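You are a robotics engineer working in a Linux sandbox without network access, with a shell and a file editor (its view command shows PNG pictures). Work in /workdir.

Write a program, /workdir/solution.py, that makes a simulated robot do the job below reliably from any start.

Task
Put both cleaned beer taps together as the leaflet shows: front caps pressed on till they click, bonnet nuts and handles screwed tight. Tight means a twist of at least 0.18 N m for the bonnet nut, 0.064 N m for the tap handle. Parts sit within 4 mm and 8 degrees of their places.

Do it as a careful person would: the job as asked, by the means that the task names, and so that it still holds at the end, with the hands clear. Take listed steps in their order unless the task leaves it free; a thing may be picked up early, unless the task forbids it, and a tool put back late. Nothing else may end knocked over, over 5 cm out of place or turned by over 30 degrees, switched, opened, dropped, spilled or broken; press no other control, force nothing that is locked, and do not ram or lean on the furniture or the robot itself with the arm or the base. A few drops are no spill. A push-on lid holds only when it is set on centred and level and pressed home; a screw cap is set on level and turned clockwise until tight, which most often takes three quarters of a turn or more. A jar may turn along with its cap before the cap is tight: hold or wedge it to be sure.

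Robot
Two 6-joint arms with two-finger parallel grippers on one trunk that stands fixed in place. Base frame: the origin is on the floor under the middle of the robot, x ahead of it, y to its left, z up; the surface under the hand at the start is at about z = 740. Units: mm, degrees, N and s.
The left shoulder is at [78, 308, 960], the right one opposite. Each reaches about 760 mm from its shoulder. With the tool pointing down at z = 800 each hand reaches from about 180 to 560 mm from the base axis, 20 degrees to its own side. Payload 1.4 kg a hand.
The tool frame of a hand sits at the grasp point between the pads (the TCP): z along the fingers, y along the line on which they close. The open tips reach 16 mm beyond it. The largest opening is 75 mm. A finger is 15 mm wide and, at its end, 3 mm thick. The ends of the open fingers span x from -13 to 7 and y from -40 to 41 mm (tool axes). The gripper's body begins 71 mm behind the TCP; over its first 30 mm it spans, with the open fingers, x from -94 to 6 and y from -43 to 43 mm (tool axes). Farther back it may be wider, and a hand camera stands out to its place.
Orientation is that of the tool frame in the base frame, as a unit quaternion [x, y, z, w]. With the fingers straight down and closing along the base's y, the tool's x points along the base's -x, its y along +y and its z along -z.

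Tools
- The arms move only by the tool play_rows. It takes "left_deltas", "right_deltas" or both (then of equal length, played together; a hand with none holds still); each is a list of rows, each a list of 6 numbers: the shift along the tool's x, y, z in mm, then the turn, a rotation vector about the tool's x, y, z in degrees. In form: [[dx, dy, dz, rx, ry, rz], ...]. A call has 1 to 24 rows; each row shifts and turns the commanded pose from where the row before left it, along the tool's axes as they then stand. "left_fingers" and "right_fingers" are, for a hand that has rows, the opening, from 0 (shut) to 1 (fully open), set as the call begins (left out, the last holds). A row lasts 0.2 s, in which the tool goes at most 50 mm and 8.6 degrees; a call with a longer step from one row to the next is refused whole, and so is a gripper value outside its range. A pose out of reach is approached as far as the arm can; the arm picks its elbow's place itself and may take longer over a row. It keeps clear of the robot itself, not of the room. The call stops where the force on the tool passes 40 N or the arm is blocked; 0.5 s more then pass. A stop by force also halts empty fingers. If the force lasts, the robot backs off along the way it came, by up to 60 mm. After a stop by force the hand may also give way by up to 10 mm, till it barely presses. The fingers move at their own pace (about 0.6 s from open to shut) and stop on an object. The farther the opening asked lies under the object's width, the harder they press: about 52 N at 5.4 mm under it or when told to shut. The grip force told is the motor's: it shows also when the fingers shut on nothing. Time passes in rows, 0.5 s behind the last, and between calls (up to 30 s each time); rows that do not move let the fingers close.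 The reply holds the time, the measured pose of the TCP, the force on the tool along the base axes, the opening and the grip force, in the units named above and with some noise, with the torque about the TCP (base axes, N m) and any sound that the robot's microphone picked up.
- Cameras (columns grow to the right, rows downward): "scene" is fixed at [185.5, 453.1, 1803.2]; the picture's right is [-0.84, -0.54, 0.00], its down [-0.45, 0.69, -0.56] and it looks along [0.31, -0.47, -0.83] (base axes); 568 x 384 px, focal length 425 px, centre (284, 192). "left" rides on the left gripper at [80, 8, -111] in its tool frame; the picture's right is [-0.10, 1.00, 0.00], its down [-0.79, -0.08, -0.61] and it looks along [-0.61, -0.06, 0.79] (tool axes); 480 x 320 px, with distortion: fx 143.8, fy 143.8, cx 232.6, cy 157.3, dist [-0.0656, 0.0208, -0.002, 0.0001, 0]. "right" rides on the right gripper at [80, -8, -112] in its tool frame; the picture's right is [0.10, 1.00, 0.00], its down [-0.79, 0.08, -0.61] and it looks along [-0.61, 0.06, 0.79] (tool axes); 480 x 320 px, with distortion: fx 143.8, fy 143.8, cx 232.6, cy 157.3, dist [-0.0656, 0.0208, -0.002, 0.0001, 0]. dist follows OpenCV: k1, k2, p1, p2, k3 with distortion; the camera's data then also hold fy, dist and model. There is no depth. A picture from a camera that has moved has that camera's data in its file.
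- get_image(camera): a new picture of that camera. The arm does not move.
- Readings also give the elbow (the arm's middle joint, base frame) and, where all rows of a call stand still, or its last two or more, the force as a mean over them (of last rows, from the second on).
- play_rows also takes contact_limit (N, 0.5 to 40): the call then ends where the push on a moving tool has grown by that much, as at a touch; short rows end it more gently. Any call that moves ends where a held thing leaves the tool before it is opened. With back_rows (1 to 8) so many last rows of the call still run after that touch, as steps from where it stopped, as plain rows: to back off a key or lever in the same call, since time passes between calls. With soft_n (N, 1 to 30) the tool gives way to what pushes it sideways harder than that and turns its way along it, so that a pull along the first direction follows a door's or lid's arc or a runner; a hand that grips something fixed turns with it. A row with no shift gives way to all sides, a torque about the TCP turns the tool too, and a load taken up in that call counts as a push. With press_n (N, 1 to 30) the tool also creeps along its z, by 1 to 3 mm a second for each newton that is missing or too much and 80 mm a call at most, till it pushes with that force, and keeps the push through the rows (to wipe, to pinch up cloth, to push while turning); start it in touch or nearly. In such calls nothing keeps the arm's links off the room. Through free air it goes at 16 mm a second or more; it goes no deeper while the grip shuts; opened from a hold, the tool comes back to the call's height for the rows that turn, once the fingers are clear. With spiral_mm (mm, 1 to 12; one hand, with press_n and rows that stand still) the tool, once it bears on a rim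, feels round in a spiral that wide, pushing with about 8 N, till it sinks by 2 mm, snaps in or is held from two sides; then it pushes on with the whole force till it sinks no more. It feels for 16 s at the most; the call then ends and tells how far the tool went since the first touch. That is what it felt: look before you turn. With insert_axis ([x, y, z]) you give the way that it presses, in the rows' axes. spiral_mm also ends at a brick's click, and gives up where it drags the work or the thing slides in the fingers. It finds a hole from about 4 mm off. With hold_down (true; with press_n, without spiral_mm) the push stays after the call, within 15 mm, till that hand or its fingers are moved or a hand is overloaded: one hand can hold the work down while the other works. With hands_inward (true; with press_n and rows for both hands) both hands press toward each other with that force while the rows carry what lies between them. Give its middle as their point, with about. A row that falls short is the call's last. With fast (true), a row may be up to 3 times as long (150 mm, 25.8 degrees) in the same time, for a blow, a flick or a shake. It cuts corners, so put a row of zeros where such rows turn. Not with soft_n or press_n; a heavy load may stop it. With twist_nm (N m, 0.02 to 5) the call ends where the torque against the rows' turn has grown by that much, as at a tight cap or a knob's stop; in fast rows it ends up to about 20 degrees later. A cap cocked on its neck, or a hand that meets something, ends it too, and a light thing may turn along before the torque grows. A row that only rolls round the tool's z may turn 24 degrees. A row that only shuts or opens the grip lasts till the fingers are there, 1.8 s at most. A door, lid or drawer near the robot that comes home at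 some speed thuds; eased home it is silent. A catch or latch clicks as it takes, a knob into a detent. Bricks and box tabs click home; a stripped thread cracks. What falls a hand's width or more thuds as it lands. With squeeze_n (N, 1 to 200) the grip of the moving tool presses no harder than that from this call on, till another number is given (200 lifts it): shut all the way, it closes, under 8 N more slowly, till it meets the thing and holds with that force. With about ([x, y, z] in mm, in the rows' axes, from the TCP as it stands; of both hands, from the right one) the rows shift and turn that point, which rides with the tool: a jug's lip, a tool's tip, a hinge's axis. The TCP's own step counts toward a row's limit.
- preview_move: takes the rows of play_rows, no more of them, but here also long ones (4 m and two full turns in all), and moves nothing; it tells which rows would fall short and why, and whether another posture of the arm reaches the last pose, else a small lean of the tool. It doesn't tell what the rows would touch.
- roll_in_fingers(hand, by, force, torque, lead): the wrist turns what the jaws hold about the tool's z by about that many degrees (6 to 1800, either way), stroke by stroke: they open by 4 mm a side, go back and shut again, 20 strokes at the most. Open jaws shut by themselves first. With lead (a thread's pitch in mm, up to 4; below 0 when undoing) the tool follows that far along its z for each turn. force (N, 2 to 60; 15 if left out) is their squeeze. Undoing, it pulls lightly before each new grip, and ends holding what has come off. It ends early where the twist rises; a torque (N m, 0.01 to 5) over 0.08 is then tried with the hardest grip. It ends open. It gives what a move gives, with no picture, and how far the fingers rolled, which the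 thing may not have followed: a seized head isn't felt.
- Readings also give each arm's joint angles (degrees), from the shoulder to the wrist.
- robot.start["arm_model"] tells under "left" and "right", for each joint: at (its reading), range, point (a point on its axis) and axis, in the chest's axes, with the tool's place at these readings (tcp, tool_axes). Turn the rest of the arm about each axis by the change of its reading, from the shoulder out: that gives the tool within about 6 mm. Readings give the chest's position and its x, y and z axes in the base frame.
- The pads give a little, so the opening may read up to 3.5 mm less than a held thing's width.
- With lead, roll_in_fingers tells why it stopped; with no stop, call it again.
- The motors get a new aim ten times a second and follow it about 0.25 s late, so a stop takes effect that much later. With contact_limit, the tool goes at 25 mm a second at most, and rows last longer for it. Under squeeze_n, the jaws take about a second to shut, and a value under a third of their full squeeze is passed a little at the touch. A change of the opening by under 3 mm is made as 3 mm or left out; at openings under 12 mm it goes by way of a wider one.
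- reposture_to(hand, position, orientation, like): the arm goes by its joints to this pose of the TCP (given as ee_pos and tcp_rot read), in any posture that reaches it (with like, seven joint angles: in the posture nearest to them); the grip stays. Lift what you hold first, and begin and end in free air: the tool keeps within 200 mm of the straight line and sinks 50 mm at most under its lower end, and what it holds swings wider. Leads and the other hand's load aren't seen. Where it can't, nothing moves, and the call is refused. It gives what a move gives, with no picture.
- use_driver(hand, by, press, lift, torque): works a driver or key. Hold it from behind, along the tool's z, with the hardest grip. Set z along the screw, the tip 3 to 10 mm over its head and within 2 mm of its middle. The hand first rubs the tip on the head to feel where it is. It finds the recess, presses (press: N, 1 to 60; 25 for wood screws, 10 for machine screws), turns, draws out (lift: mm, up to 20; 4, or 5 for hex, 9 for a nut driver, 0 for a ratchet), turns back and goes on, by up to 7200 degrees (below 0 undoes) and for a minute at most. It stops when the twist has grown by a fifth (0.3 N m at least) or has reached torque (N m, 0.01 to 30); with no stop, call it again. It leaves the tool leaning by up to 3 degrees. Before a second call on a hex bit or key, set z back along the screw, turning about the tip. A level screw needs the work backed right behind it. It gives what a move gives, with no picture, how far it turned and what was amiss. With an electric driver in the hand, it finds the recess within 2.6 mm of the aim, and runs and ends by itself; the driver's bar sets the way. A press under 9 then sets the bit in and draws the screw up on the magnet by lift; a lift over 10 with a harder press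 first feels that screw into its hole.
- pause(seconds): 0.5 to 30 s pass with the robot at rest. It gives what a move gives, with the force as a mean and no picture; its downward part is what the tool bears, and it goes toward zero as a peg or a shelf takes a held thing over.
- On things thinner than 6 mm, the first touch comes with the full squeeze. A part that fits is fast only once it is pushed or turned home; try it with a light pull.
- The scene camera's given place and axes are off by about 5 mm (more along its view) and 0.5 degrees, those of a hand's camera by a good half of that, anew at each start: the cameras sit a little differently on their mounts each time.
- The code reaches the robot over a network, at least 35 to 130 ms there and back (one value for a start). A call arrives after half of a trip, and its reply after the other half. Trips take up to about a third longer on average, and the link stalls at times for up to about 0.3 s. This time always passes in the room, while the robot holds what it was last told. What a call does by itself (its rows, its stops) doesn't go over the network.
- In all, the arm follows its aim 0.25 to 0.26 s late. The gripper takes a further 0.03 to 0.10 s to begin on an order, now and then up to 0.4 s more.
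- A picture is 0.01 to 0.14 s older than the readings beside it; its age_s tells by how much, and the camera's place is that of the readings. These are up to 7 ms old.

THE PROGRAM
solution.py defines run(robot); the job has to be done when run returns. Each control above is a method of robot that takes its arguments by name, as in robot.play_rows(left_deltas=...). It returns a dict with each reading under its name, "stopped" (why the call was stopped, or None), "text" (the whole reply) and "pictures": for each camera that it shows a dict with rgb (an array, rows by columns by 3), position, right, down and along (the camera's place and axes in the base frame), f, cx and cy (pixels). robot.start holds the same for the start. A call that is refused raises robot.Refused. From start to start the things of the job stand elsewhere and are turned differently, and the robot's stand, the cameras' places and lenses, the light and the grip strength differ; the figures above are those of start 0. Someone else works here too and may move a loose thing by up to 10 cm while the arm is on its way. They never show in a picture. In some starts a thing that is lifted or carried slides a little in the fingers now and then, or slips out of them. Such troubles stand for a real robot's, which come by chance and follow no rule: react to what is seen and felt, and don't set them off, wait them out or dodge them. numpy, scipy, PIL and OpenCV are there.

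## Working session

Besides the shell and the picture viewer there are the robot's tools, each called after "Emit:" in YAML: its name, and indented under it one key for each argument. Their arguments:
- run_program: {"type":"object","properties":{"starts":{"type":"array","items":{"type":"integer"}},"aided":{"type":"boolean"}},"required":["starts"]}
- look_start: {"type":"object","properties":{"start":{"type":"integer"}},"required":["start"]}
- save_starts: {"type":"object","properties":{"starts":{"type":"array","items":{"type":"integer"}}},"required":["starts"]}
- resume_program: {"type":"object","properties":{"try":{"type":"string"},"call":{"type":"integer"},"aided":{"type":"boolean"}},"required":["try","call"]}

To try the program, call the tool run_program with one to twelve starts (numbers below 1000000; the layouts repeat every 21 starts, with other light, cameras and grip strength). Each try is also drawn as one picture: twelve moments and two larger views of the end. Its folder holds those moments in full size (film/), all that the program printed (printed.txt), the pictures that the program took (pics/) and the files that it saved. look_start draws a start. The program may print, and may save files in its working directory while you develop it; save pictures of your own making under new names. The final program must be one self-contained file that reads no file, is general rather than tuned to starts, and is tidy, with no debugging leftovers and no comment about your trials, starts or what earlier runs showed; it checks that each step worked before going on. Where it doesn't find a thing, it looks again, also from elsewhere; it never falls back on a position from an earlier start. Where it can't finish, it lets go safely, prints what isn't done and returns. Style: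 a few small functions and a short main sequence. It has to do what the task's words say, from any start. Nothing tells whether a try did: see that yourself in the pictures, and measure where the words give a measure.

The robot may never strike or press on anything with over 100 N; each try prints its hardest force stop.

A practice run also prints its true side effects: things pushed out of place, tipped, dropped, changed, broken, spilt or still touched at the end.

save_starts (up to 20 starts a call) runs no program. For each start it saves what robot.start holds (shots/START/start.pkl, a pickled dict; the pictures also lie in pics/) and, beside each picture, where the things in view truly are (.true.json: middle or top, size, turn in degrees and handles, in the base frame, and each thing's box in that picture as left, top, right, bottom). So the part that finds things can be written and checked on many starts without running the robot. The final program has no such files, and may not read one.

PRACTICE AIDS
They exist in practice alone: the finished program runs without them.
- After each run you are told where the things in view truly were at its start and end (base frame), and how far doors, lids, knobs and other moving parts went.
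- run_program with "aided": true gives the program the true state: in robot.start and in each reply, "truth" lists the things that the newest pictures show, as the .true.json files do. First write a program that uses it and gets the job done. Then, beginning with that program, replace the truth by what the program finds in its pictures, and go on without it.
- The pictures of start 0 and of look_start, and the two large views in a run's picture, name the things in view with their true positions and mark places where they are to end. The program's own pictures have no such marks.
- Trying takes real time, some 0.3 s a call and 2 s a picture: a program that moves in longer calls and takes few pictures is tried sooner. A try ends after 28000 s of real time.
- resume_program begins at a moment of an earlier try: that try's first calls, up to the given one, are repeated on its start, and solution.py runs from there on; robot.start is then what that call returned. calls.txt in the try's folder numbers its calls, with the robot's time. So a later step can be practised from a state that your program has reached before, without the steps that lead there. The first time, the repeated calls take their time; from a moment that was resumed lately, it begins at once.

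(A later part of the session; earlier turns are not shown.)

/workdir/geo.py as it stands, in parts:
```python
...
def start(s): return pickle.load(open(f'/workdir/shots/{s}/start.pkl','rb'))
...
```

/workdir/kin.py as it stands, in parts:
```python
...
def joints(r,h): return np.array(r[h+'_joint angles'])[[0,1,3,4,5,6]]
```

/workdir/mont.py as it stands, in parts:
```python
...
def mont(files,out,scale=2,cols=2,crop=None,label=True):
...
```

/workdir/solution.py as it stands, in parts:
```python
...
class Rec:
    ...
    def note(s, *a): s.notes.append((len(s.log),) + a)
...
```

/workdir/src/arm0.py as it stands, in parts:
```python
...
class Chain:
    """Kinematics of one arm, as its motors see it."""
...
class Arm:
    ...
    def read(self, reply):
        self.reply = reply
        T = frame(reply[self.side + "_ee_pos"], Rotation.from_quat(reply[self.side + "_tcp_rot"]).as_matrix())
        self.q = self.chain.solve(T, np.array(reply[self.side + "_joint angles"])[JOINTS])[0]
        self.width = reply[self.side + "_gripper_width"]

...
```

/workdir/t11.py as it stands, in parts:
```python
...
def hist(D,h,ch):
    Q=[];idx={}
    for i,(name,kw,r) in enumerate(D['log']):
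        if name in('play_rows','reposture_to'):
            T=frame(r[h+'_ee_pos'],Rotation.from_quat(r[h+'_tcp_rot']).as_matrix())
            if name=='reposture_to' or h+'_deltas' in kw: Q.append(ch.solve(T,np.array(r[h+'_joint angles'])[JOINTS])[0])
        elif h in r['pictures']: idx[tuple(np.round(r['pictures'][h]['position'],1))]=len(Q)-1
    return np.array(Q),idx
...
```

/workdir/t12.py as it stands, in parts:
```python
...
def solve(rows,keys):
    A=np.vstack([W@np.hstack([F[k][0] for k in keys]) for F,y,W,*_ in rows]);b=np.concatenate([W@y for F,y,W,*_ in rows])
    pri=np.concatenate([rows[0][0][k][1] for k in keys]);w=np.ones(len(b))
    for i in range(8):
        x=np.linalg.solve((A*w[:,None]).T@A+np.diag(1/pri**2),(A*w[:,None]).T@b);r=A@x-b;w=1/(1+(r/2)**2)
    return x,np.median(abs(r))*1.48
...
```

View /workdir/pics/a.png

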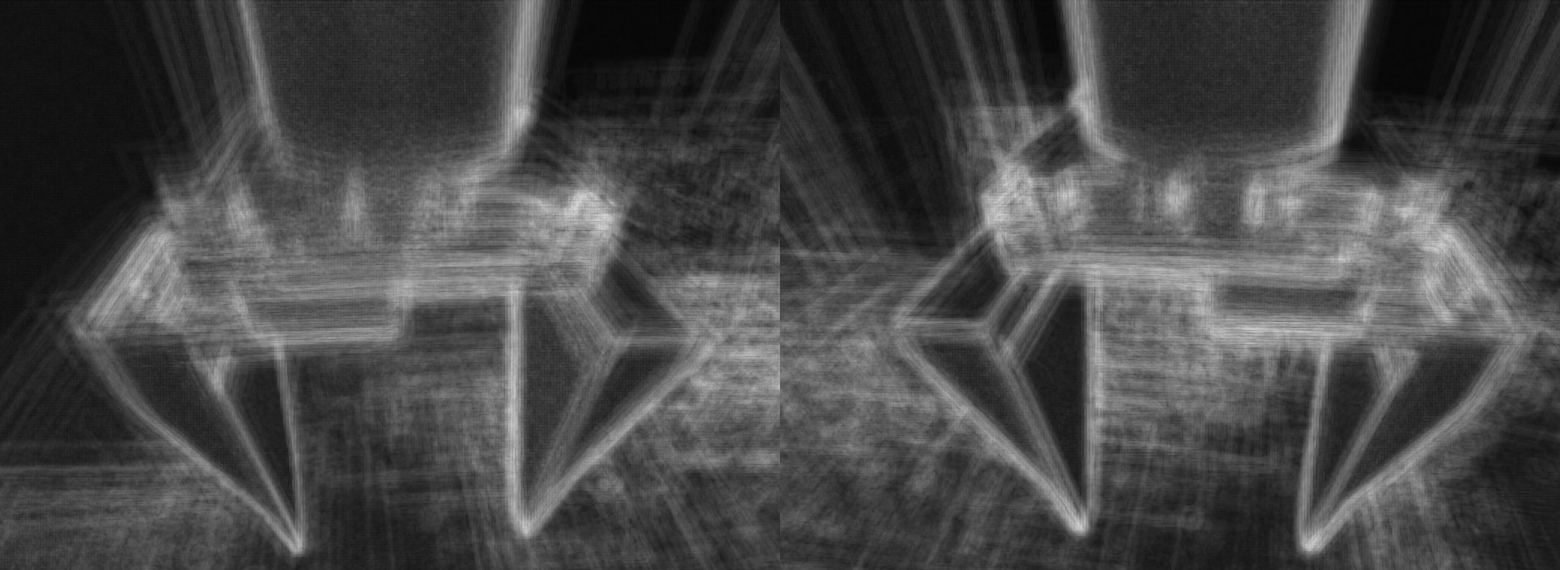

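```bash
cd /workdir; cat > src/base.py <<'E'
import itertools

import cv2
import numpy as np
from scipy.linalg import block_diag
from scipy.ndimage import gaussian_filter1d
from scipy.spatial import ConvexHull
from scipy.spatial.transform import Rotation

# ---------------------------------------------------------------- geometry

X, Y, Z = np.eye(3)


def vec(*v):
    return np.array(v, float)


def norm(v):
    return np.linalg.norm(v, axis=-1)


def unit(v):
    return v / np.maximum(norm(v), 1e-12)[..., None]


def turn(rotvec):
    """Rotation matrix of a rotation vector in degrees."""
    return cv2.Rodrigues(np.radians(np.asarray(rotvec, float)))[0]


def turn_of(R):
    return Rotation.from_matrix(R).as_rotvec(degrees=True)


def frame(p=(0, 0, 0), R=np.eye(3)):
    T = np.eye(4)
    T[:3, :3], T[:3, 3] = R, p
    return T


def inv(T):
    return frame(-T[:3, :3].T @ T[:3, 3], T[:3, :3].T)


def apply(T, points):
    return np.asarray(points, float) @ T[:3, :3].T + T[:3, 3]


def shifted(T, by):
    return frame(T[:3, 3] + by, T[:3, :3])


def nudged(T, step, pivot=None):
    """T turned by step[3:] about the pivot (else its own origin) and shifted by step[:3], along the outer axes."""
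    pivot = T[:3, 3] if pivot is None else pivot
    R = turn(step[3:])
    return frame(pivot + R @ (T[:3, 3] - pivot) + step[:3], R @ T[:3, :3])


def step_to(A, B):
    """The step for which nudged(A, step) is B."""
    return np.r_[B[:3, 3] - A[:3, 3], turn_of(B[:3, :3] @ A[:3, :3].T)]


def tool(p, yaw=0, pitch=0):
    """Tool pose whose z leans by pitch from straight down toward the heading yaw."""
    return frame(p, turn(Z * yaw) @ turn(-Y * pitch) @ np.diag([-1., 1, -1]))


E
cat > src/vision.py <<'E'
# ---------------------------------------------------------------- shapes, and matching them to pictures

ANY, NOT_GREEN, BRIGHT, DARK = vec(0, 0, 0), vec(1.5, -3, 1.5), vec(.4, .2, .4), vec(-.3, -.4, -.3)


class Solid:
    """Convex solid. cue: colour weights that are higher inside its outline than outside; trust: weight of its edges."""

    def __init__(self, corners, cue=ANY, trust=1.):
        self.corners, self.cue, self.trust = np.array(corners, float), cue, trust
        hull = ConvexHull(self.corners)
        self.planes = np.unique(hull.equations.round(5), axis=0)
        marks = []
        for i, j in zip(*np.nonzero(hull.neighbors > np.arange(len(hull.neighbors))[:, None])):
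            a, b = hull.points[np.delete(hull.simplices[i], j)]
            n1, n2 = hull.equations[[i, hull.neighbors[i, j]], :3]
            if n1 @ n2 < .9999:
                n = int(norm(b - a) / 1.5) + 1
                marks += [np.r_[a + (b - a) * (k + .5) / n, (b - a) / n, n1, n2, cue, trust] for k in range(n)]
        self.marks = np.array(marks)


def box(x, y, z, *look):
    return Solid(list(itertools.product(x, y, z)), *look)


def rod(a, b, radii, *look, sides=20):
    """Cylinder or cone from a to b."""
    a, b = np.array(a, float), np.array(b, float)
    u, v = np.linalg.svd([b - a])[2][1:]
    ring = np.array([u * np.cos(t) + v * np.sin(t) for t in np.arange(sides) * 2 * np.pi / sides])
    radii = np.broadcast_to(radii, 2)
    return Solid(np.vstack([a + radii[0] * ring, b + radii[1] * ring]), *look)


class Shape:
    """Rigid set of solids."""

    def __init__(self, solids):
        self.solids = solids
        self.marks = np.vstack([s.marks for s in solids if s.trust] or [np.zeros((0, 16))])
        self.balls = np.array([np.r_[s.corners.mean(0), norm(s.corners - s.corners.mean(0)).max()] for s in solids])

    def hides(self, eye, points, margin):
        """Which points lie behind a solid grown by margin."""
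        hidden = np.zeros(len(points), bool)
        rays, centres = unit(points - eye), self.balls[:, :3] - eye
        near = (centres ** 2).sum(1) - np.maximum(rays @ centres.T, 0) ** 2 < (self.balls[:, 3] + 2 * abs(margin)) ** 2
        for solid, chosen in zip(self.solids, near.T):
            if chosen.any():
                a = solid.planes @ np.r_[eye, 1] - margin
                b = points[chosen] @ solid.planes[:, :3].T + solid.planes[:, 3] - margin
                t = a / np.where(a == b, 1e-9, a - b)
                enter = np.where(a > 0, np.where(b < 0, t, 2), 0).max(1)
                hidden[chosen] |= enter < np.where((a < 0) & (b > 0), t, 1).min(1)
        return hidden


class Picture:
    """A picture with its camera's pose; screens lists the (shape, pose, margin) that block parts of the view."""

    def __init__(self, shot):
        self.rgb = shot["rgb"].astype(np.float32)
        self.pose = frame(shot["position"], Rotation.from_matrix(np.transpose([shot["right"], shot["down"], shot["along"]])).as_matrix())
        self.f, self.centre = shot["f"], vec(shot["cx"], shot["cy"])
        self.dist = np.array(shot.get("dist", np.zeros(5)), float)
        self.screens = []

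    @property
    def eye(self):
        return self.pose[:3, 3]

    def pixels(self, points):
        """Where the points show; far outside for those that the lens cannot see."""
        c = (points - self.eye) @ self.pose[:3, :3]
        depth = np.maximum(c[..., 2], np.hypot(c[..., 0], c[..., 1]) / 2.6)
        x, y = c[..., 0] / depth, c[..., 1] / depth
        k1, k2, p1, p2, k3 = self.dist
        r2 = x * x + y * y
        g = 1 + r2 * (k1 + r2 * (k2 + r2 * k3))
        return self.centre + self.f * np.stack([x * g + 2 * p1 * x * y + p2 * (r2 + 2 * x * x),
                                                y * g + p1 * (r2 + 2 * y * y) + 2 * p2 * x * y], -1)

    def inside(self, uv, border=3):
        return ((uv > border) & (uv < vec(*self.rgb.shape[1::-1]) - 1 - border)).all(-1)

    def screened(self, points):
        hidden = np.zeros(len(points), bool)
        for shape, pose, margin in self.screens:
            hidden |= shape.hides(apply(inv(pose), self.eye), apply(inv(pose), points), margin)
        return hidden

    def colours(self, uv):
        flat = uv.reshape(len(uv), -1, 2).astype(np.float32)
        return cv2.remap(self.rgb, flat, None, cv2.INTER_CUBIC, borderMode=cv2.BORDER_REPLICATE).reshape(uv.shape[:-1] + (3,))

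    def outline(self, shape, pose, most):
        """Visible edge points of a shape: places, pixels, outward normals in the picture, cues and trusts."""
        eye, m = apply(inv(pose), self.eye), shape.marks
        sight = unit(eye - m[:, :3])
        facing = np.c_[(sight * m[:, 6:9]).sum(1), (sight * m[:, 9:12]).sum(1)]
        rim = facing[:, 0] * facing[:, 1] < 0
        keep = rim | ((facing.min(1) > 0) & ((m[:, 6:9] * m[:, 9:12]).sum(1) < .8))
        m, rim = m[keep], rim[keep]
        points = apply(pose, m[:, :3])
        uv = self.pixels(points)
        along = self.pixels(apply(pose, m[:, :3] + m[:, 3:6] * .1)) - uv
        length = norm(along) * 10 * self.inside(uv)
        i = np.flatnonzero(np.diff(np.cumsum(length) // max(1.5, length.sum() / most), prepend=0))
        i = i[~(shape.hides(eye, m[i, :3], -.1) | self.screened(points[i]))]
        normals = unit(along[i])[:, ::-1] * (1, -1)
        outward = self.pixels(apply(pose, m[i, :3] + .1 * (m[i, 6:9] + m[i, 9:12]))) - uv[i]
        normals *= np.where((outward * normals).sum(1) < 0, -1, 1)[:, None]
        return points[i], uv[i], normals, m[i, 12:15] * rim[i, None], m[i, 15] * np.where(rim[i], 1, .6)

    def edges_across(self, uv, normals, cues, reach):
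        """Offsets and strengths of the clearest edges on each normal."""
        s = np.arange(-reach - 2, reach + 2.01, .5)
        sideways = normals[:, None, None, ::-1] * (1, -1) * vec(-1, 0, 1)[:, None]
        strip = self.colours(uv[:, None, None] + s[:, None, None] * normals[:, None, None] + sideways)
        profile = strip.mean(2)
        slope = gaussian_filter1d(profile, 1.1, axis=1, order=1) * 2
        size = np.where(cues.any(1)[:, None], -(slope * cues[:, None]).sum(2), norm(slope) / 1.7)
        askew = (norm(strip[:, :, 2] - strip[:, :, 0]) / 2 / (norm(slope) + 3)) ** 2
        contrast = np.maximum(size - 1.5, 0) / (profile.mean(2) + 40)
        a, b, c = size[:, :-2], size[:, 1:-1], size[:, 2:]
        strength = (contrast / (contrast + .05) * np.exp(-askew / .3))[:, 1:-1] * ((b > a) & (b >= c))
        offset = s[1:-1] + .25 * (a - c) / np.minimum(a - 2 * b + c, -1e-6)
        best = np.argsort(-strength, 1)[:, :2 + int(reach / 4)]
        return np.take_along_axis(offset, best, 1), np.take_along_axis(strength, best, 1)


def align(A, offsets, strengths, trust, seeds, widths):
    """Climbs from each seed x to where the shifts A x meet edges; gives the best x, its score and the edges' weights."""
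    x = seeds
    squares = (A[:, :, None] * A[:, None]).reshape(len(A), -1)
    for width in widths:
        miss = offsets - (x @ A.T)[..., None]
        pull = strengths * np.exp(-.5 * np.minimum((miss / width) ** 2, 50))
        total = pull.sum(2) + .15
        weight = (1 - .15 / total) * trust
        score = np.log(total / .15) @ trust - (x ** 2).sum(1) / 2
        H = (weight @ squares).reshape(len(x), x.shape[1], -1) / width ** 2 + np.eye(x.shape[1])
        g = ((pull * miss).sum(2) / total * trust) @ A / width ** 2 - x
        x = x + np.linalg.solve(H, g[..., None])[..., 0]
    best = score.argmax()
    return x[best], score[best], weight[best]


class Match:
    """Pose of a shape from its edges in pictures. The columns of freedom are the steps by which it may be off."""

    def __init__(self, pictures, shape, pose, freedom, pivot=None, most=700):
        self.pose, self.step, self.support, self.seen, self.score = pose, np.zeros(6), 0, 0, 0
        self.information = np.zeros((6, 6))
        pivot = pose[:3, 3] if pivot is None else pivot
        x = np.zeros(freedom.shape[1])
        for limit in (24, 5, 1.5):
            views = [(p,) + p.outline(shape, self.pose, most / len(pictures) * (.6 if limit > 5 else 1)) for p in pictures]
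            views = [v for v in views if len(v[1])]
            if not views:
                return
            J = np.vstack([self.shifts(p, points, uv, normals, pivot + self.step[:3]) for p, points, uv, normals, *_ in views])
            A = J @ freedom
            spread = np.percentile(norm(A), 80)
            reach = np.clip(np.ceil(3 * spread), 1.5, limit)
            offsets, strengths = map(np.vstack, zip(*[p.edges_across(uv, normals, cues, reach) for p, _, uv, normals, cues, _ in views]))
            trust = np.concatenate([v[-1] for v in views])
            trust = trust * min(.5, 100 / trust.sum())
            seeds = x + np.random.default_rng(0).normal(size=(1 + int(8 * reach) * (limit > 5), len(x))) * 1.2
            seeds[0] = x
            widths = np.r_[np.geomspace(max(reach / 4, .6), .6, 8), .5, .5]
            x, self.score, weight = align(A, offsets + (A @ x)[:, None], strengths, trust, seeds, widths)
            self.step = freedom @ x
            self.pose = nudged(pose, self.step, pivot)
        self.information = J.T @ (J * weight[:, None]) / .5 ** 2
        self.support, self.seen = weight.sum() / trust.sum(), len(J)
        self.views, self.weight = views, weight / trust

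    @staticmethod
    def shifts(picture, points, uv, normals, pivot):
        """How far each edge point moves along its normal for a unit step of the shape."""
        slope = np.stack([((picture.pixels(points + .05 * e) - uv) * normals).sum(1) / .05 for e in (X, Y, Z)], 1)
        return np.c_[slope, np.radians(np.cross(points - pivot, slope))]


E
cat > dev.py <<'E'
import pickle,numpy as np,cv2,glob,json,sys,time
np.set_printoptions(precision=2,suppress=True,linewidth=200)
def load(run): return pickle.load(open(f'/workdir/runs/{run}/log.pkl','rb'))
def use(*names,g=None):
    g=sys._getframe(1).f_globals if g is None else g
    for n in names: exec(compile(open(f'/workdir/src/{n}.py').read(),f'src/{n}.py','exec'),g)
def show(pic,items,sc=3,crop=None,flip=True,most=3000):
    """items: (shape,pose[,colour]) outlines over the picture"""
    im=np.clip(pic.rgb[...,::-1],0,255).astype(np.uint8)
    x0,y0,x1,y1=crop or (0,0,im.shape[1],im.shape[0])
    M=np.array([[1/sc,0,x0+.5/sc-.5],[0,1/sc,y0+.5/sc-.5]])
    im=cv2.warpAffine(im,M,(int((x1-x0)*sc),int((y1-y0)*sc)),flags=cv2.INTER_CUBIC|cv2.WARP_INVERSE_MAP)
    for it in items:
        o=pic.outline(it[0],it[1],most)
        for u in (o[1]-(x0,y0)+.5)*sc-.5: cv2.circle(im,tuple(int(round(a*8)) for a in u),3,it[2] if len(it)>2 else (0,0,255),-1,cv2.LINE_AA,3)
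    return np.ascontiguousarray(im[::-1,::-1]) if flip else im
def around(pic,p,w,h=None):
    u=pic.pixels(np.array(p,float)).round().astype(int);h=h or w
    return (u[0]-w,u[1]-h,u[0]+w,u[1]+h)
def label(im,t): cv2.putText(im,str(t),(3,14),0,.5,(0,255,255),1); return im
def sheet(ims,cols,out='/workdir/pics/a.png'):
    from mont import mont
    mont(ims,out,1,cols)
E
cat > t14.py <<'E'
from dev import *
use('base','vision','arm0')
def station():
    S=[box((380,610),(100,300),(740,750),NOT_GREEN),box((380,610),(-500,-300),(740,750),NOT_GREEN),
       box((548,645),(-237.5,37.5),(740,746)),box((596,626),(-235,35),(812.5,866))]
    for y in(-40,-160): S+=[box((515,597),(y-22,y+22),(815,865),ANY,0),box((530,560),(y-10,y+10),(770,815),ANY,0)]
    for y in(-13,-187): S+=[rod((611,y,746),(611,y,812),13,ANY,0)]
    return Shape(S)
ST=station()
def grip(w):
    S=[box((-94,6),(-45,45),(-101,-71)),rod((-44,0,-250),(-44,0,-100),30)]
    for s in(1,-1): S.append(Solid([(x,s*(w/2+y),z) for x,y,z in[(7,0,16),(-2,0,16),(7,3,16),(-2,3,16),(0,0,-71),(-88,0,-71),(0,25,-71),(-88,25,-71)]]))
    return Shape(S)
G=grip(75)
if __name__=='__main__':
  ims=[]
  for s in (3,17,10,9):
    D=load(f'008_start{s}');o=D['notes'][0][2];out=[];t=time.time()
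    for n in D['notes']:
        if n[1]!='pic': continue
        p=Picture(D['log'][n[0]-1][2]['pictures'][n[2]])
        ch=Chain(D['start'],n[2]);p.screens=[(G,ch.pose(n[3]),3)]
        m=Match([p],ST,frame(o),np.diag([10,10,10,2.5,2.5,2.5]),p.eye)
        out.append(m.support)
        if len(out)%24==5 and s in(3,17): ims.append(label(show(p,[(ST,m.pose)],1.5),m.support))
    print(s,(time.time()-t)/len(out),(np.array(out)*100).astype(int))
  sheet(ims[:6],2)
E
python3 t14.py
```

```text
3 0.13496689250071844 [60 62 65 65 63 63 66 66 63 63 61 61 63 63 66 67 70 70 70 69 61 62 61 60 63 60 63 64 66 65 59 58 71 69 62 66 59 59 65 67 63 63 58 58 60 60 61 59 63 63 61 61 59 60 61 61 57 57 65 66 63 63 62 61 66 66
 63 62 65 64 65 64 65 64 68 67 63 63 60 60 65 66 68 67 57 58 60 60 55 56 60 60 55 55 54 53]
17 0.09700277021953038 [63 63 70 68 64 64 64 63 60 59 61 63 61 62 75 73 67 70 58 58 64 64 62 64 69 70 60 60 70 70 67 66 66 65 63 63 62 61 66 65 63 64 62 62 61 61 59 59 65 64 63 62 63 62 70 71 70 68 63 62 61 61 66 64 63 62
 68 67 70 69 66 67 60 61 64 64 60 57 62 61 61 60 57 56]
10 0.08843460996100243 [59 59 66 65 62 61 68 66 61 62 65 65 66 66 65 63 71 72 71 72 65 64 63 62 68 68 73 72 69 68 65 64 69 70 68 69 65 62 68 67 65 66 59 58 64 63 61 63 60 60 63 63 60 60 59 61 61 60 63 62 60 64 62 61 65 64
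 69 69 64 66 65 66 66 68 64 64 61 60 65 67 68 64 54 56 62 62 58 56 60 61 56 58 56 57]
9 0.10815836737553279 [57 56 62 60 61 61 59 59 52 53 57 58 55 57 63 62 68 68 64 66 54 53 53 54 55 55 52 55 64 64 53 55 59 57 60 57 49 49 52 51 49 48 46 49 51 52 52 51 60 60 57 58 56 55 58 59 54 55 61 62 56 57 53 53 61 61
 61 67 67 67 62 63 62 62 65 67 57 56 63 63 63 65 64 64 54 53 55 56 54 51 58 59 52 53 50 49]
```

View /workdir/pics/a.png

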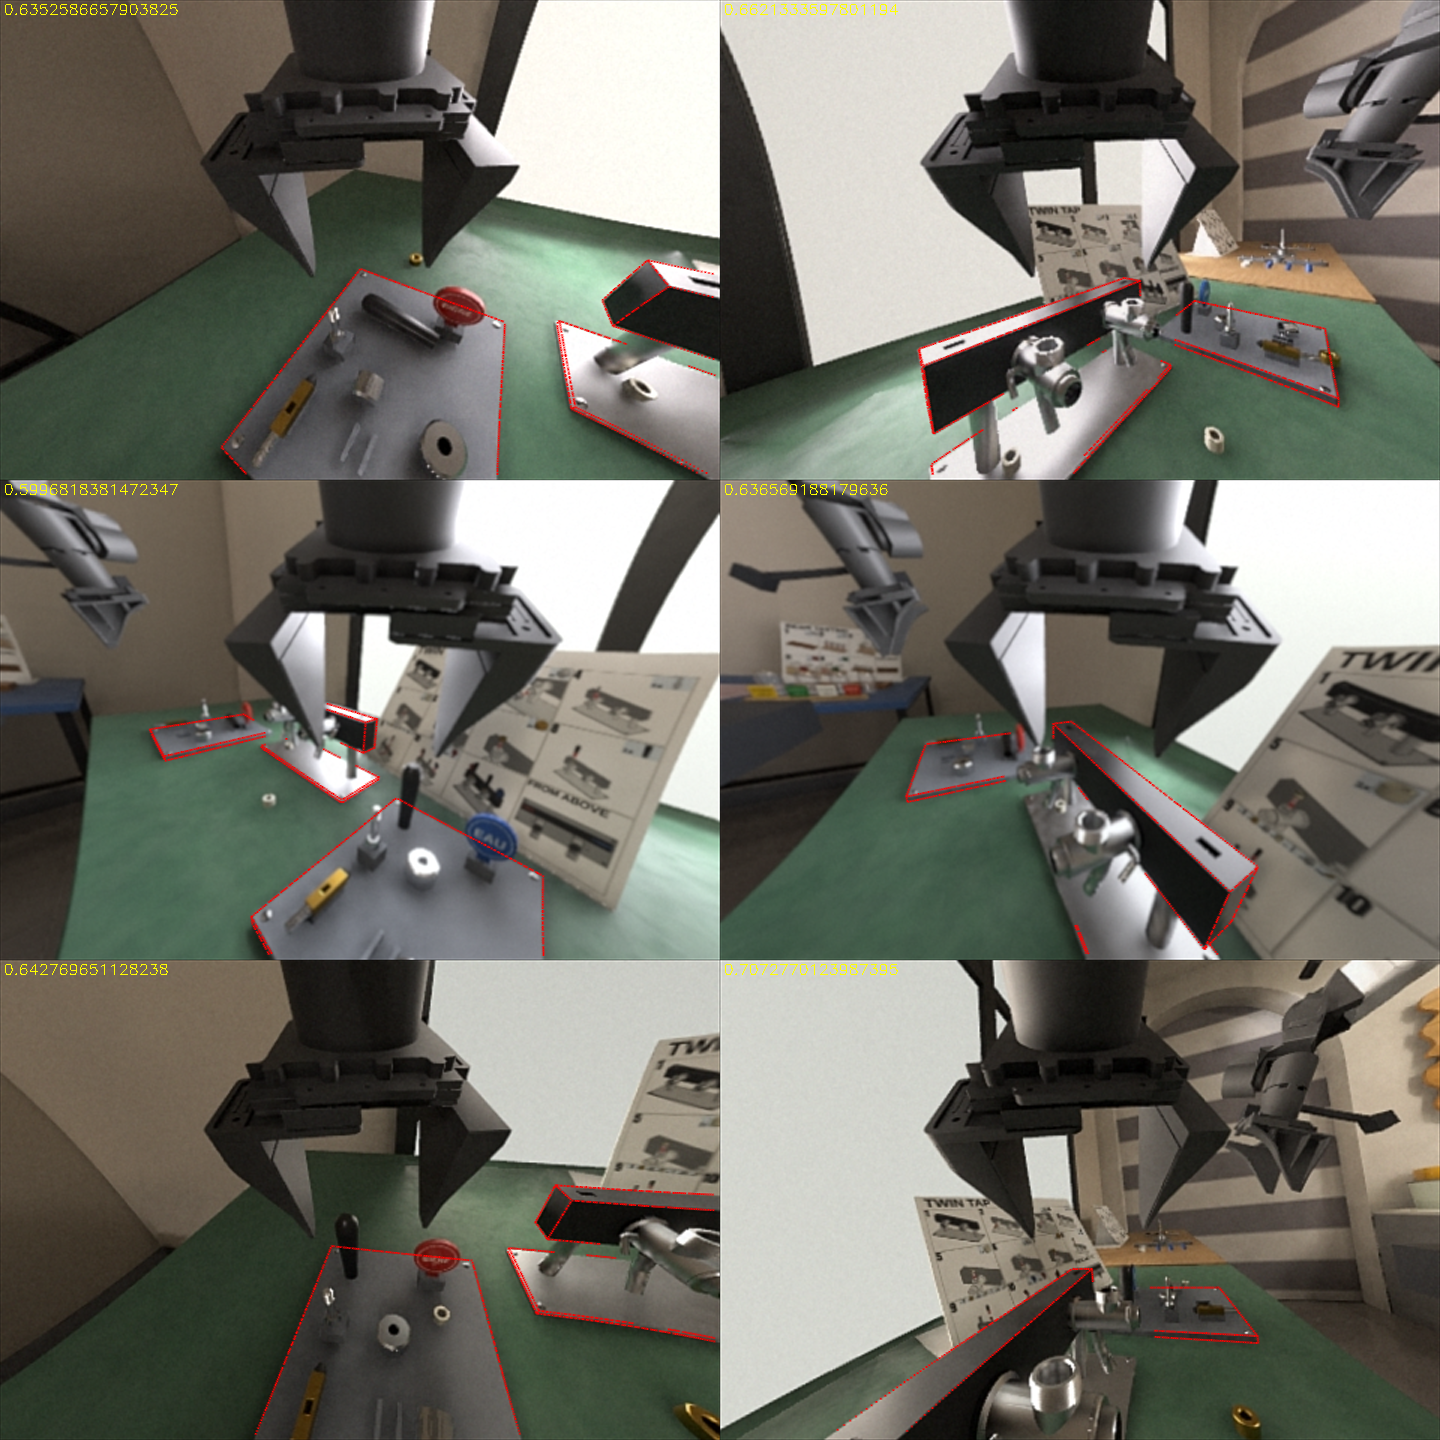

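```bash
cd /workdir; cat t11.py | head -50; python3 - <<'E'
from dev import *
D=load('008_start3');print(D['start'].keys());m=D['start']['arm_model']['left'];print(m)
E
```

```text
from t10 import *
import sys
def hist(D,h,ch):
    Q=[];idx={}
    for i,(name,kw,r) in enumerate(D['log']):
        if name in('play_rows','reposture_to'):
            T=frame(r[h+'_ee_pos'],Rotation.from_quat(r[h+'_tcp_rot']).as_matrix())
            if name=='reposture_to' or h+'_deltas' in kw: Q.append(ch.solve(T,np.array(r[h+'_joint angles'])[JOINTS])[0])
        elif h in r['pictures']: idx[tuple(np.round(r['pictures'][h]['position'],1))]=len(Q)-1
    return np.array(Q),idx
def play(Q,w):
    d=np.zeros(6);o=[d]
    for dq in np.diff(Q,axis=0): d=np.clip(d-dq/w,-1,1);o.append(d)
    return np.array(o)
sets=[]
for s in(3,17,10,9):
    D=load(f'008_start{s}');res=pickle.load(open(f'cal{s}b.pkl','rb'))
    for h in res:
        M,x,Ob,L=res[h];ch=Chain(D['start'],h);Q,idx=hist(D,h,ch);P=play(Q,.3)
        rows=[]
        for q,T,W,c in Ob:
            T0=model(ch,q,M,x);t=torques(ch,q);d=P[idx[tuple(np.round(c.p,1))]]
            Tt,pts_,ax=ch.links(q);cp=T0[:3,3]
            J=np.vstack([np.radians(np.cross(ax,cp-pts_)).T,ax.T])
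            Rm=np.kron(np.eye(2),T0[:3,:3])
            base=np.eye(6);base[:3,3:]=np.radians(np.cross(np.eye(3),cp-pts_[0])).T
            ln=np.vstack([np.array([unit(pts_[2]-pts_[1]),unit(pts_[3]-pts_[2]),ax[1],np.cross(ax[1],Z)]).T,np.zeros((3,4))])
            F=dict(off=(J,[2]*6),comp=(J*t,[.01,.3,.3,1,1,1]),cam=(Rm,[3]*3+[.4]*3),pos=(base[:,:3],[10,10,1]),rot=(base[:,3:],[1]*3),
                   back=(J*d,[.5]*6),sgn=(J*np.tanh(t/.02),[.001,.001,.001,.5,.5,.5]),ln=(ln,[3]*4),
                   scale=(J*(q-[0,20,100,30,90,0])/57,[1]*6),ecc=(J*((q-[0,20,100,30,90,0])/57)**2,[1]*6))
            cur=J@(x[:6]+x[6:12]*t)+Rm@x[12:18]+np.r_[x[18:21],0,0,0]
            rows.append((F,step_to(T0,T)+cur,W,J,q,t))
        sets.append((s,h,rows))
pickle.dump(sets,open('sets.pkl','wb'))
dict_keys(['stopped', 'text', 'time_s', 'left_ee_pos', 'left_tcp_rot', 'left_ft_force', 'left_wrist_torque', 'left_gripper_width', 'left_finger_force', 'left_joint angles', 'left_elbow', 'right_ee_pos', 'right_tcp_rot', 'right_ft_force', 'right_wrist_torque', 'right_gripper_width', 'right_finger_force', 'right_joint angles', 'right_elbow', 'chest position', 'chest axes', 'truth', 'pictures', 'arm_model'])
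{'at': [29.28, 12.78, 0.0, 82.88, 84.09, 90.01, 28.56], 'range': [[-148.0, 173.0], [-88.0, 118.0], [0.0, 0.0], [2.0, 175.0], [-88.0, 88.0], [2.0, 178.0], [-118.0, 118.0]], 'point': [[60.0, 300.0, -40.9], [77.4, 290.2, 0.0], [77.4, 290.2, 0.0], [128.4, 261.6, 257.5], [346.2, 139.5, 293.0], [381.0, 120.1, 219.1], [346.6, 139.3, 183.7]], 'axis': [[0.0, 0.0, -1.0], [0.489, 0.8723, 0.0], [0.0, 0.0, 0.0], [0.489, 0.8723, 0.0], [0.489, 0.8723, 0.0], [0.8723, -0.489, 0.0043], [-0.0038, 0.002, 1.0]], 'slides': [False, False, False, False, False, False, False], 'tcp': [303.1, 139.6, 52.5], 'tool_axes': [[-0.9999, 0.0126, -0.0038], [0.0126, 0.9999, -0.0019], [0.0038, -0.002, -1.0]]}
```

```bash
cd /workdir; grep -n -A8 "def torques" t10.py; python3 - <<'E'
from dev import *
D=load('008_start3');print(D['log'][4][2]['text']);print(D['log'][3][2]['text'])
import pickle
for s in range(0,20,3):
    S=pickle.load(open(f'shots/{s}/start.pkl','rb'));print(S['chest position'],S['chest axes'][0],S['left_ee_pos'],S['right_ee_pos'])
E
```

```text
5:def torques(ch,q):
6-    T,P,A=ch.links(q)
7-    masses=[(1,1.47,(P[1]+P[2])/2),(2,.98,(P[2]+P[3])/2),(3,.47,(P[3]+P[4])/2),(4,.4,P[5]),(5,.7,apply(T,[-42,0,-100]))]
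8-    return np.array([sum(m*9.81e-3*np.cross(c-P[j],-Z)@A[j] for k,m,c in masses if k>=j) for j in range(6)])
9-def model(ch,q,M,x):
10-    t=torques(ch,q)
11-    T=ch.pose(q+x[:6]+x[6:12]*t+x[21:27]*np.tanh(t/.03))@M@nudged(np.eye(4),x[12:18])
12-    return frame(x[18:21])@T
13-def info(c,d,o):
time_s: 8.3
left_ee_pos: [422.0, 391.6, 891.6]
left_tcp_rot: [-0.496, 0.857, 0.07, 0.121]
left_ft_force: [-1.8, -0.7, -0.4]
left_wrist_torque: [0.0, -0.03, -0.01]
left_gripper_width: 75.0
left_finger_force: 0.2
left_joint angles: [-13.8, 20.8, 0.0, 99.2, 48.7, 101.6, 45.1]
left_elbow: [170.9, 327.0, 1206.9]
right_ee_pos: [299.9, -401.0, 959.9]
right_tcp_rot: [0.004, 0.986, -0.001, 0.167]
right_ft_force: [3.5, -0.7, 1.8]
right_wrist_torque: [-0.03, 0.04, -0.02]
right_gripper_width: 75.0
right_finger_force: 0.0
right_joint angles: [-24.0, -10.0, 0.0, 117.9, 54.4, 82.4, -22.4]
right_elbow: [36.0, -289.1, 1219.9]
left joints allow a turn about the tool's z of: [170.0, -70.0]
chest position: [0.1, 0.1, 959.9]
chest axes: [[1.0, 0.0, 0.0], [0.0, 1.0, 0.0], [0.0, 0.0, 1.0]]
taken
[-0.2, -0.0, 960.0] [1.0, -0.0004, 0.0] [289.4, 426.4, 1009.2] [284.6, -171.2, 1012.0]
[0.1, 0.1, 959.9] [1.0, 0.0, 0.0] [303.0, 139.6, 1012.6] [249.6, -105.4, 1012.2]
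[0.1, 0.0, 960.1] [1.0, 0.0, 0.0] [289.7, 161.9, 1013.6] [266.5, -457.8, 1010.2]
[0.0, 0.1, 960.1] [1.0, -0.0004, 0.0] [290.3, 414.3, 1011.0] [296.9, -259.8, 1012.0]
[0.1, -0.1, 960.0] [1.0, -0.0004, 0.0] [268.0, 453.9, 1008.7] [288.8, -164.3, 1012.1]
[0.0, 0.1, 959.9] [1.0, -0.0004, 0.0] [303.7, 136.9, 1014.1] [259.8, -464.8, 1008.1]
[-0.0, -0.1, 959.9] [1.0, -0.0004, 0.0] [283.2, 173.7, 1012.4] [280.4, -434.4, 1007.6]
```

```bash
cd /workdir; cat > src/arm.py <<'E'
# ---------------------------------------------------------------- the arms

JOINTS = [0, 1, 3, 4, 5, 6]


class Trouble(Exception):
    """A step did not go as planned."""


class Chain:
    """Kinematics of one arm as its motors see it, in the robot's base frame."""

    def __init__(self, start, side):
        model = start["arm_model"][side]
        chest = frame(start["chest position"], np.transpose(start["chest axes"]))
        self.at = np.array(model["at"])[JOINTS]
        self.limits = np.array(model["range"])[JOINTS].T
        self.points = apply(chest, model["point"])[JOINTS]
        self.axes = unit(np.array(model["axis"])[JOINTS] @ chest[:3, :3].T)
        self.tcp = chest @ frame(model["tcp"], Rotation.from_matrix(np.transpose(model["tool_axes"])).as_matrix())

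    def links(self, q):
        """Tool pose, and the joints' points and axes."""
        T, points, axes = np.eye(4), [], []
        for point, axis, angle in zip(self.points, self.axes, q - self.at):
            points.append(apply(T, point))
            axes.append(T[:3, :3] @ axis)
            R = turn(axis * angle)
            T = T @ frame(point - R @ point, R)
        return T @ self.tcp, np.array(points), np.array(axes)

    def pose(self, q):
        return self.links(q)[0]

    def jacobian(self, q, at=(0, 0, 0)):
        T, points, axes = self.links(q)
        return np.vstack([np.radians(np.cross(axes, apply(T, at) - points)).T, axes.T])

    def load(self, q):
        """Torque of the arm's own weight on each joint, N m."""
        T, p, axes = self.links(q)
        centres = np.array([p[0], (p[1] + p[2]) / 2, (p[2] + p[3]) / 2, (p[3] + p[4]) / 2, p[5], apply(T, (-42, 0, -100))])
        weights = np.triu(np.ones((6, 6))) * vec(0, 1.47, .98, .47, .4, .7) * 9.81e-3
        levers = weights @ centres - weights.sum(1)[:, None] * p
        return levers[:, 0] * axes[:, 1] - levers[:, 1] * axes[:, 0]

    def solve(self, T, q):
        """Joint angles for T near q, and what is left of the error."""
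        weight = vec(1, 1, 1, 4, 4, 4)
        for _ in range(25):
            error = step_to(self.pose(q), T) * weight
            if abs(error).max() < .02:
                break
            J = self.jacobian(q) * weight[:, None]
            dq = np.linalg.solve(J.T @ J + .02 * np.eye(6), J.T @ error)
            q = np.clip(q + dq * min(1, 25 / abs(dq).max()), *self.limits)
        return q, abs(error).max()


class Calibration:
    """Kalman filter for where the tool and its camera truly are in the station's frame."""

    BASE, ZERO, BEND, MOUNT, WANDER = (slice(i, i + 6) for i in range(0, 30, 6))
    SPREAD = np.r_[15, 15, 5, .7, .7, 1.5, 1.5, 1.5, 1.5, 2.5, 2, 2, 0, .15, .25, .6, .4, .3,
                   2, 2, 2, .35, .35, .35, .8, .8, .8, .2, .2, .2]

    def __init__(self, chain, station, mount):
        self.chain, self.base, self.nominal_mount = chain, inv(station), mount
        self.x, self.P = np.zeros(30), np.diag(self.SPREAD ** 2)
        self.last = chain.at

    def tool(self, q, x=None):
        x = self.x if x is None else x
        T = self.chain.pose(q + x[self.ZERO] + x[self.BEND] * self.chain.load(q))
        return nudged(self.base @ nudged(T, x[self.BASE], self.chain.points[0]), x[self.WANDER])

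    def mount(self, x=None):
        return nudged(self.nominal_mount, (self.x if x is None else x)[self.MOUNT])

    def solve(self, T, q):
        for _ in range(3):
            q, miss = self.chain.solve(T @ inv(self.tool(q)) @ self.chain.pose(q), q)
        return q, miss

    def travel(self, q):
        """What the model leaves unexplained is forgotten as the arm moves on."""
        keep = np.ones(30)
        keep[self.WANDER] = .9 * np.exp(-norm(q - self.last) / 30)
        self.x, self.last = self.x * keep, q
        self.P = self.P * np.outer(keep, keep) + np.diag(self.SPREAD ** 2 * (1 - keep ** 2))

    def sight(self, picture, shape, camera, doubt=0.):
        """Matches a shape in whose frame the camera should be at camera(x); gives the match and the update."""
        picture.pose = camera(self.x)
        H = np.array([step_to(picture.pose, camera(self.x + .01 * e)) * 100 for e in np.eye(30)]).T
        extra = np.diag(vec(1, 1, 1, .3, .3, .3) * doubt) ** 2
        S = H @ self.P @ H.T + extra
        match = Match([picture], shape, np.eye(4), np.linalg.cholesky(S) * 1.3, picture.eye)
        found = inv(match.pose) @ picture.pose
        gain = self.P @ H.T @ np.linalg.inv(S)
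        after = np.linalg.inv(np.linalg.inv(S) + match.information)
        return match, found, gain @ step_to(picture.pose, found), gain @ (S - after) @ gain.T


class Arm:
    """Moves one arm to true poses, in spite of the friction in its soft joints."""

    SAG = vec(0, .15, .35, -.15, 0, 0)
    KNEE = vec(.13, .1, .16, .2, .08, .14)
    GAIN = vec(.92, .95, .98, .86, .73, .89)
    SCATTER = vec(.07, .13, .17, .12, .07, .07)

    def __init__(self, robot, side, station):
        self.robot, self.side = robot, side
        self.chain = Chain(robot.start, side)
        self.read(robot.start)
        self.command = self.chain.pose(self.q)
        self.model = Calibration(self.chain, station, inv(self.command) @ Picture(robot.start["pictures"][side]).pose)

    def read(self, reply):
        self.reply = reply
        T = frame(reply[self.side + "_ee_pos"], Rotation.from_quat(reply[self.side + "_tcp_rot"]).as_matrix())
        self.q = self.chain.solve(T, np.array(reply[self.side + "_joint angles"])[JOINTS])[0]
        self.width = reply[self.side + "_gripper_width"]

    @property
    def pose(self):
        return self.model.tool(self.q)

    def look(self):
        """A picture, placed by the station's edges in it; the calibration learns from it."""
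        picture, model = Picture(self.robot.get_image(camera=self.side)["pictures"][self.side]), self.model
        model.travel(self.q)
        picture.screens = [(gripper(self.width), self.pose, 3)]
        match, found, dx, dP = model.sight(picture, STATION, lambda x: model.tool(self.q, x) @ model.mount(x))
        self.innovation = step_to(picture.pose, found)
        self.match = match
        if match.support > .4:
            model.x, model.P = model.x + dx, model.P - dP
            picture.pose = self.pose @ model.mount()
        picture.screens = [(gripper(self.width), self.pose, 3)]
        return picture

    def friction(self, q):
        _, points, axes = self.chain.links(q)
        out = (points[2:4] - points[1]) @ np.cross(axes[1], Z)
        return vec(.42, np.clip(.51 + .00176 * out.sum(), .6, 1.8), .98, .98, .75, .78)

    def reposture(self, q):
        T = self.chain.pose(q)
        self.read(self.robot.reposture_to(hand=self.side, position=T[:3, 3].tolist(),
                                          orientation=Rotation.from_matrix(T[:3, :3]).as_quat().tolist(),
                                          like=np.insert(q, 2, 0).tolist()))
        self.command = T

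    def play(self, aims, **options):
        rows = []
        for q in aims:
            goal = self.chain.pose(np.clip(q - self.SAG, *self.chain.limits))
            step = step_to(self.command, goal)
            n = int(max(norm(step[:3]) / 48, norm(step[3:]) / 8.4)) + 1
            for _ in range(n):
                rows.append((step.reshape(2, 3) / n @ self.command[:3, :3]).ravel().tolist())
                self.command = nudged(self.command, step / n)
        for i in range(0, len(rows), 24):
            self.read(self.robot.play_rows(**{self.side + "_deltas": rows[i:i + 24]}, **options))
            if self.reply["stopped"]:
                raise Trouble(self.reply["stopped"])

    def fingers(self, opening, rows=3, **options):
        self.read(self.robot.play_rows(**{self.side + "_deltas": [[0] * 6] * rows, self.side + "_fingers": opening / 75}, **options))

    def follow(self, path):
        path = np.vstack([self.q, path])
        lead, aims = np.zeros(6), []
        for a, b in zip(path, path[1:]):
            lead = np.clip(lead + (b - a) / .15, -1, 1)
            aims.append(b + lead * self.friction(b))
        self.play(aims + [aims[-1], path[-1]])

    def line(self, goal, speed=30):
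        start = self.pose
        step = step_to(start, goal)
        n = int(max(norm(step[:3]), norm(step[3:]) * 5.5) / speed * 1.4) + 2
        path, q = [], self.q
        for t in np.sin(np.linspace(-np.pi / 2, np.pi / 2, n + 1)[1:]) / 2 + .5:
            q, miss = self.model.solve(nudged(start, step * t), q)
            if miss > 1:
                raise Trouble("out of reach")
            path.append(q)
        self.follow(path)


E
cat > src/m0.py <<'E'
def station():
    S=[box((380,610),(100,300),(740,750),NOT_GREEN),box((380,610),(-500,-300),(740,750),NOT_GREEN),
       box((548,645),(-237.5,37.5),(740,746)),box((596,626),(-235,35),(812.5,866))]
    for y in(-40,-160): S+=[box((515,597),(y-22,y+22),(815,865),ANY,0),box((530,560),(y-10,y+10),(770,815),ANY,0)]
    for y in(-13,-187): S+=[rod((611,y,746),(611,y,812),13,ANY,0)]
    return Shape(S)
STATION=station()
def gripper(w):
    S=[box((-94,6),(-45,45),(-101,-71),ANY,0),rod((-44,0,-250),(-44,0,-100),30,ANY,0)]
    for s in(1,-1): S.append(Solid([(x,s*(w/2+y),z) for x,y,z in[(7,0,16),(-2,0,16),(7,3,16),(-2,3,16),(0,0,-71),(-88,0,-71),(0,25,-71),(-88,25,-71)]],ANY,0))
    return Shape(S)
E
cat > src/e2.py <<'E'
def main(robot):
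    lv = [t['centre'] for t in robot.start['truth'] if t['name']=='ball lever'][0]
    o = np.array([lv[0]-495, lv[1]-(260 if lv[1]>0 else -340), 0])
    robot.note('o', o)
    A = [Arm(robot, 'left', frame(o)), Arm(robot, 'right', frame(o))]
    def pic(a, tag):
        p = a.look(); robot.note('pic', a.side, tag, p.pose, a.pose, a.width, a.innovation, a.match.support, [(b.pose,b.width) for b in A])
    def cam(a, eye, yaw, pitch, tag):
        T = tool((0,0,0), yaw, pitch); T = shifted(T, np.array(eye) - apply(T, a.model.mount()[:3,3]))
        try: a.line(T)
        except Trouble as e: print(tag, e); return
        pic(a, tag)
    home = lambda sg: tool(vec(300, sg*400, 960) - o, 0, 20)
    for a, sg in zip(A, (1, -1)): a.reposture(a.model.solve(home(sg), a.q)[0])
    for a, sg, ty, tap in ((A[0], 1, 200, -40), (A[1], -1, -400, -160)):
        cam(a, (370, ty, 960), 0, 20, 'far')
        cam(a, (400, ty, 920), -sg*30, 30, 'far')
        for w in (75, 56, 38, 19, 0, 75):
            a.fingers(w, 5); pic(a, 'finger')
        for eye, yaw, pitch in (((400, 60, 830), 0, 65), ((400, 0, 815), 10, 70), ((420, -50, 820), -10, 70), ((470, 55, 860), 0, 60), ((470, -20, 820), 20, 75), ((500, -30, 840), -20, 70), ((430, 110, 820), -40, 70),((430, 0, 800), 40, 80)):
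            cam(a, (eye[0], ty+eye[1], eye[2]), yaw, pitch, 'tray')
        cam(a, (400, ty, 950), 0, 40, 'far')
        cam(a, (400, tap+sg*100, 950), -sg*20, 40, 'far')
        for eye, yaw, pitch in (((430, 0, 900), 0, 70), ((450, 0, 845), 0, 90), ((465, 30, 845), -20, 90), ((470, 0, 890), 0, 80), ((500, 0, 915), 0, 75), ((535, 0, 925), 0, 70), ((550, 50, 920), -20, 70), ((540, 70, 915), -60, 70), ((470, 90, 900), -50, 70), ((480, 90, 850), -50, 88)):
            cam(a, (eye[0], tap+sg*eye[1], eye[2]), sg*yaw, pitch, 'tap')
        cam(a, (400, tap+sg*100, 950), -sg*20, 40, 'far')
        a.line(home(sg))
    mid = -o[1]
    for (a, b, sg) in ((A[0], A[1], 1), (A[1], A[0], -1)):
        P = vec(420, mid*.5-50, 900)
        a.line(tool(P, 0, 60)); pic(a, 'far'); b.fingers(0)
        cam(b, P+(-10, -sg*260, 0), sg*70, 60, 'side')
        cam(b, P+(-10, -sg*210, 10), sg*85, 55, 'side')
        a.fingers(0, 5); pic(a, 'finger'); pic(b, 'side')
        cam(b, P+(0, -sg*170, 10), sg*85, 65, 'side')
        cam(b, P+(-10, -sg*260, 0), sg*70, 60, 'side')
        b.line(home(-sg)); a.line(home(sg)); a.fingers(75); b.fingers(75)
E
cat > mk.sh <<'E'
#!/bin/sh
cd /workdir/src; for f in "$@"; do cat $f.py; done > ../solution.py; cd ..; python3 -c "import ast;ast.parse(open('solution.py').read())" && wc -l solution.py
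E
chmod +x mk.sh; ./mk.sh base vision m0 arm rec e2
cat > t15.py <<'E'
from dev import *
use('base','vision','m0','arm')
for s in (3,9):
    D=load(f'008_start{s}');o=D['notes'][0][2];t=time.time()
    class R: start=D['start']
    A={h:Arm(R,h,frame(o)) for h in('left','right')};I=[]
    for n in D['notes']:
        if n[1]!='pic': continue
        a=A[n[2]];a.q=n[3];R.get_image=lambda camera:D['log'][n[0]-1][2]
        a.look();I.append(np.r_[a.innovation,a.match.support])
    I=np.array(I);print((time.time()-t)/len(I));print(I[:6]);print('move',np.median(abs(I[4::2]),0)*1.48,abs(I[4:40:2]).max(0));print('settle',np.median(abs(I[5::2]),0)*1.48)
    print(a.model.x.reshape(5,6))
E
python3 t15.py
```

```text
516 solution.py
0.1738001232345899
[[-2.44  5.87 -0.3  -2.44 -0.68  0.34  0.6 ]
 [ 1.31 -0.41  0.78  0.1   0.25  0.18  0.62]
 [ 7.08 -6.18  4.58  0.92  1.45  0.4   0.65]
 [ 0.26 -0.48  0.31  0.06  0.05  0.02  0.66]
 [ 0.3  -1.31 -1.3   0.47 -0.03  0.07  0.64]
 [ 0.16 -0.45  0.06  0.03  0.03  0.05  0.63]]
move [1.26 0.8  0.68 0.13 0.19 0.12 0.93] [4.04 2.26 2.08 0.47 0.51 0.27 0.7 ]
settle [0.48 0.61 0.25 0.06 0.07 0.09 0.92]
[[-2.89 -0.26 -2.4  -0.15 -0.13 -0.13]
 [-0.24 -0.95 -0.46 -1.33 -1.44 -1.64]
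 [ 0.    0.05  0.16 -0.13 -0.02  0.  ]
 [-3.06  3.91  1.52  0.02  0.09 -0.29]
 [-1.22  0.23 -0.03 -0.11  0.06 -0.25]]
0.16735334446032843
[[-4.45 -5.4  -0.54  2.17 -2.66 -0.52  0.57]
 [ 0.85  0.25  0.11 -0.1   0.17 -0.12  0.56]
 [-1.04  2.61 -3.17 -0.34 -0.51 -0.25  0.62]
 [ 0.   -0.06 -0.77 -0.09 -0.14 -0.12  0.6 ]
 [-0.    0.7   0.48 -0.01  0.13 -0.02  0.62]
 [ 0.11  0.17 -0.63 -0.02 -0.09 -0.1   0.61]]
move [1.   0.92 0.78 0.17 0.19 0.16 0.83] [2.22 1.94 1.45 0.32 0.42 0.35 0.68]
settle [0.39 0.51 0.31 0.05 0.09 0.11 0.85]
[[-11.65  -3.68  -3.09  -0.17  -0.15   0.1 ]
 [  0.02  -0.52  -1.9   -2.3   -0.88   1.47]
 [  0.     0.04   0.27  -0.24  -0.26   0.  ]
 [  1.09   0.31  -0.11  -0.06   0.01   0.03]
 [ -2.13   0.74   0.42  -0.     0.28  -0.04]]
```

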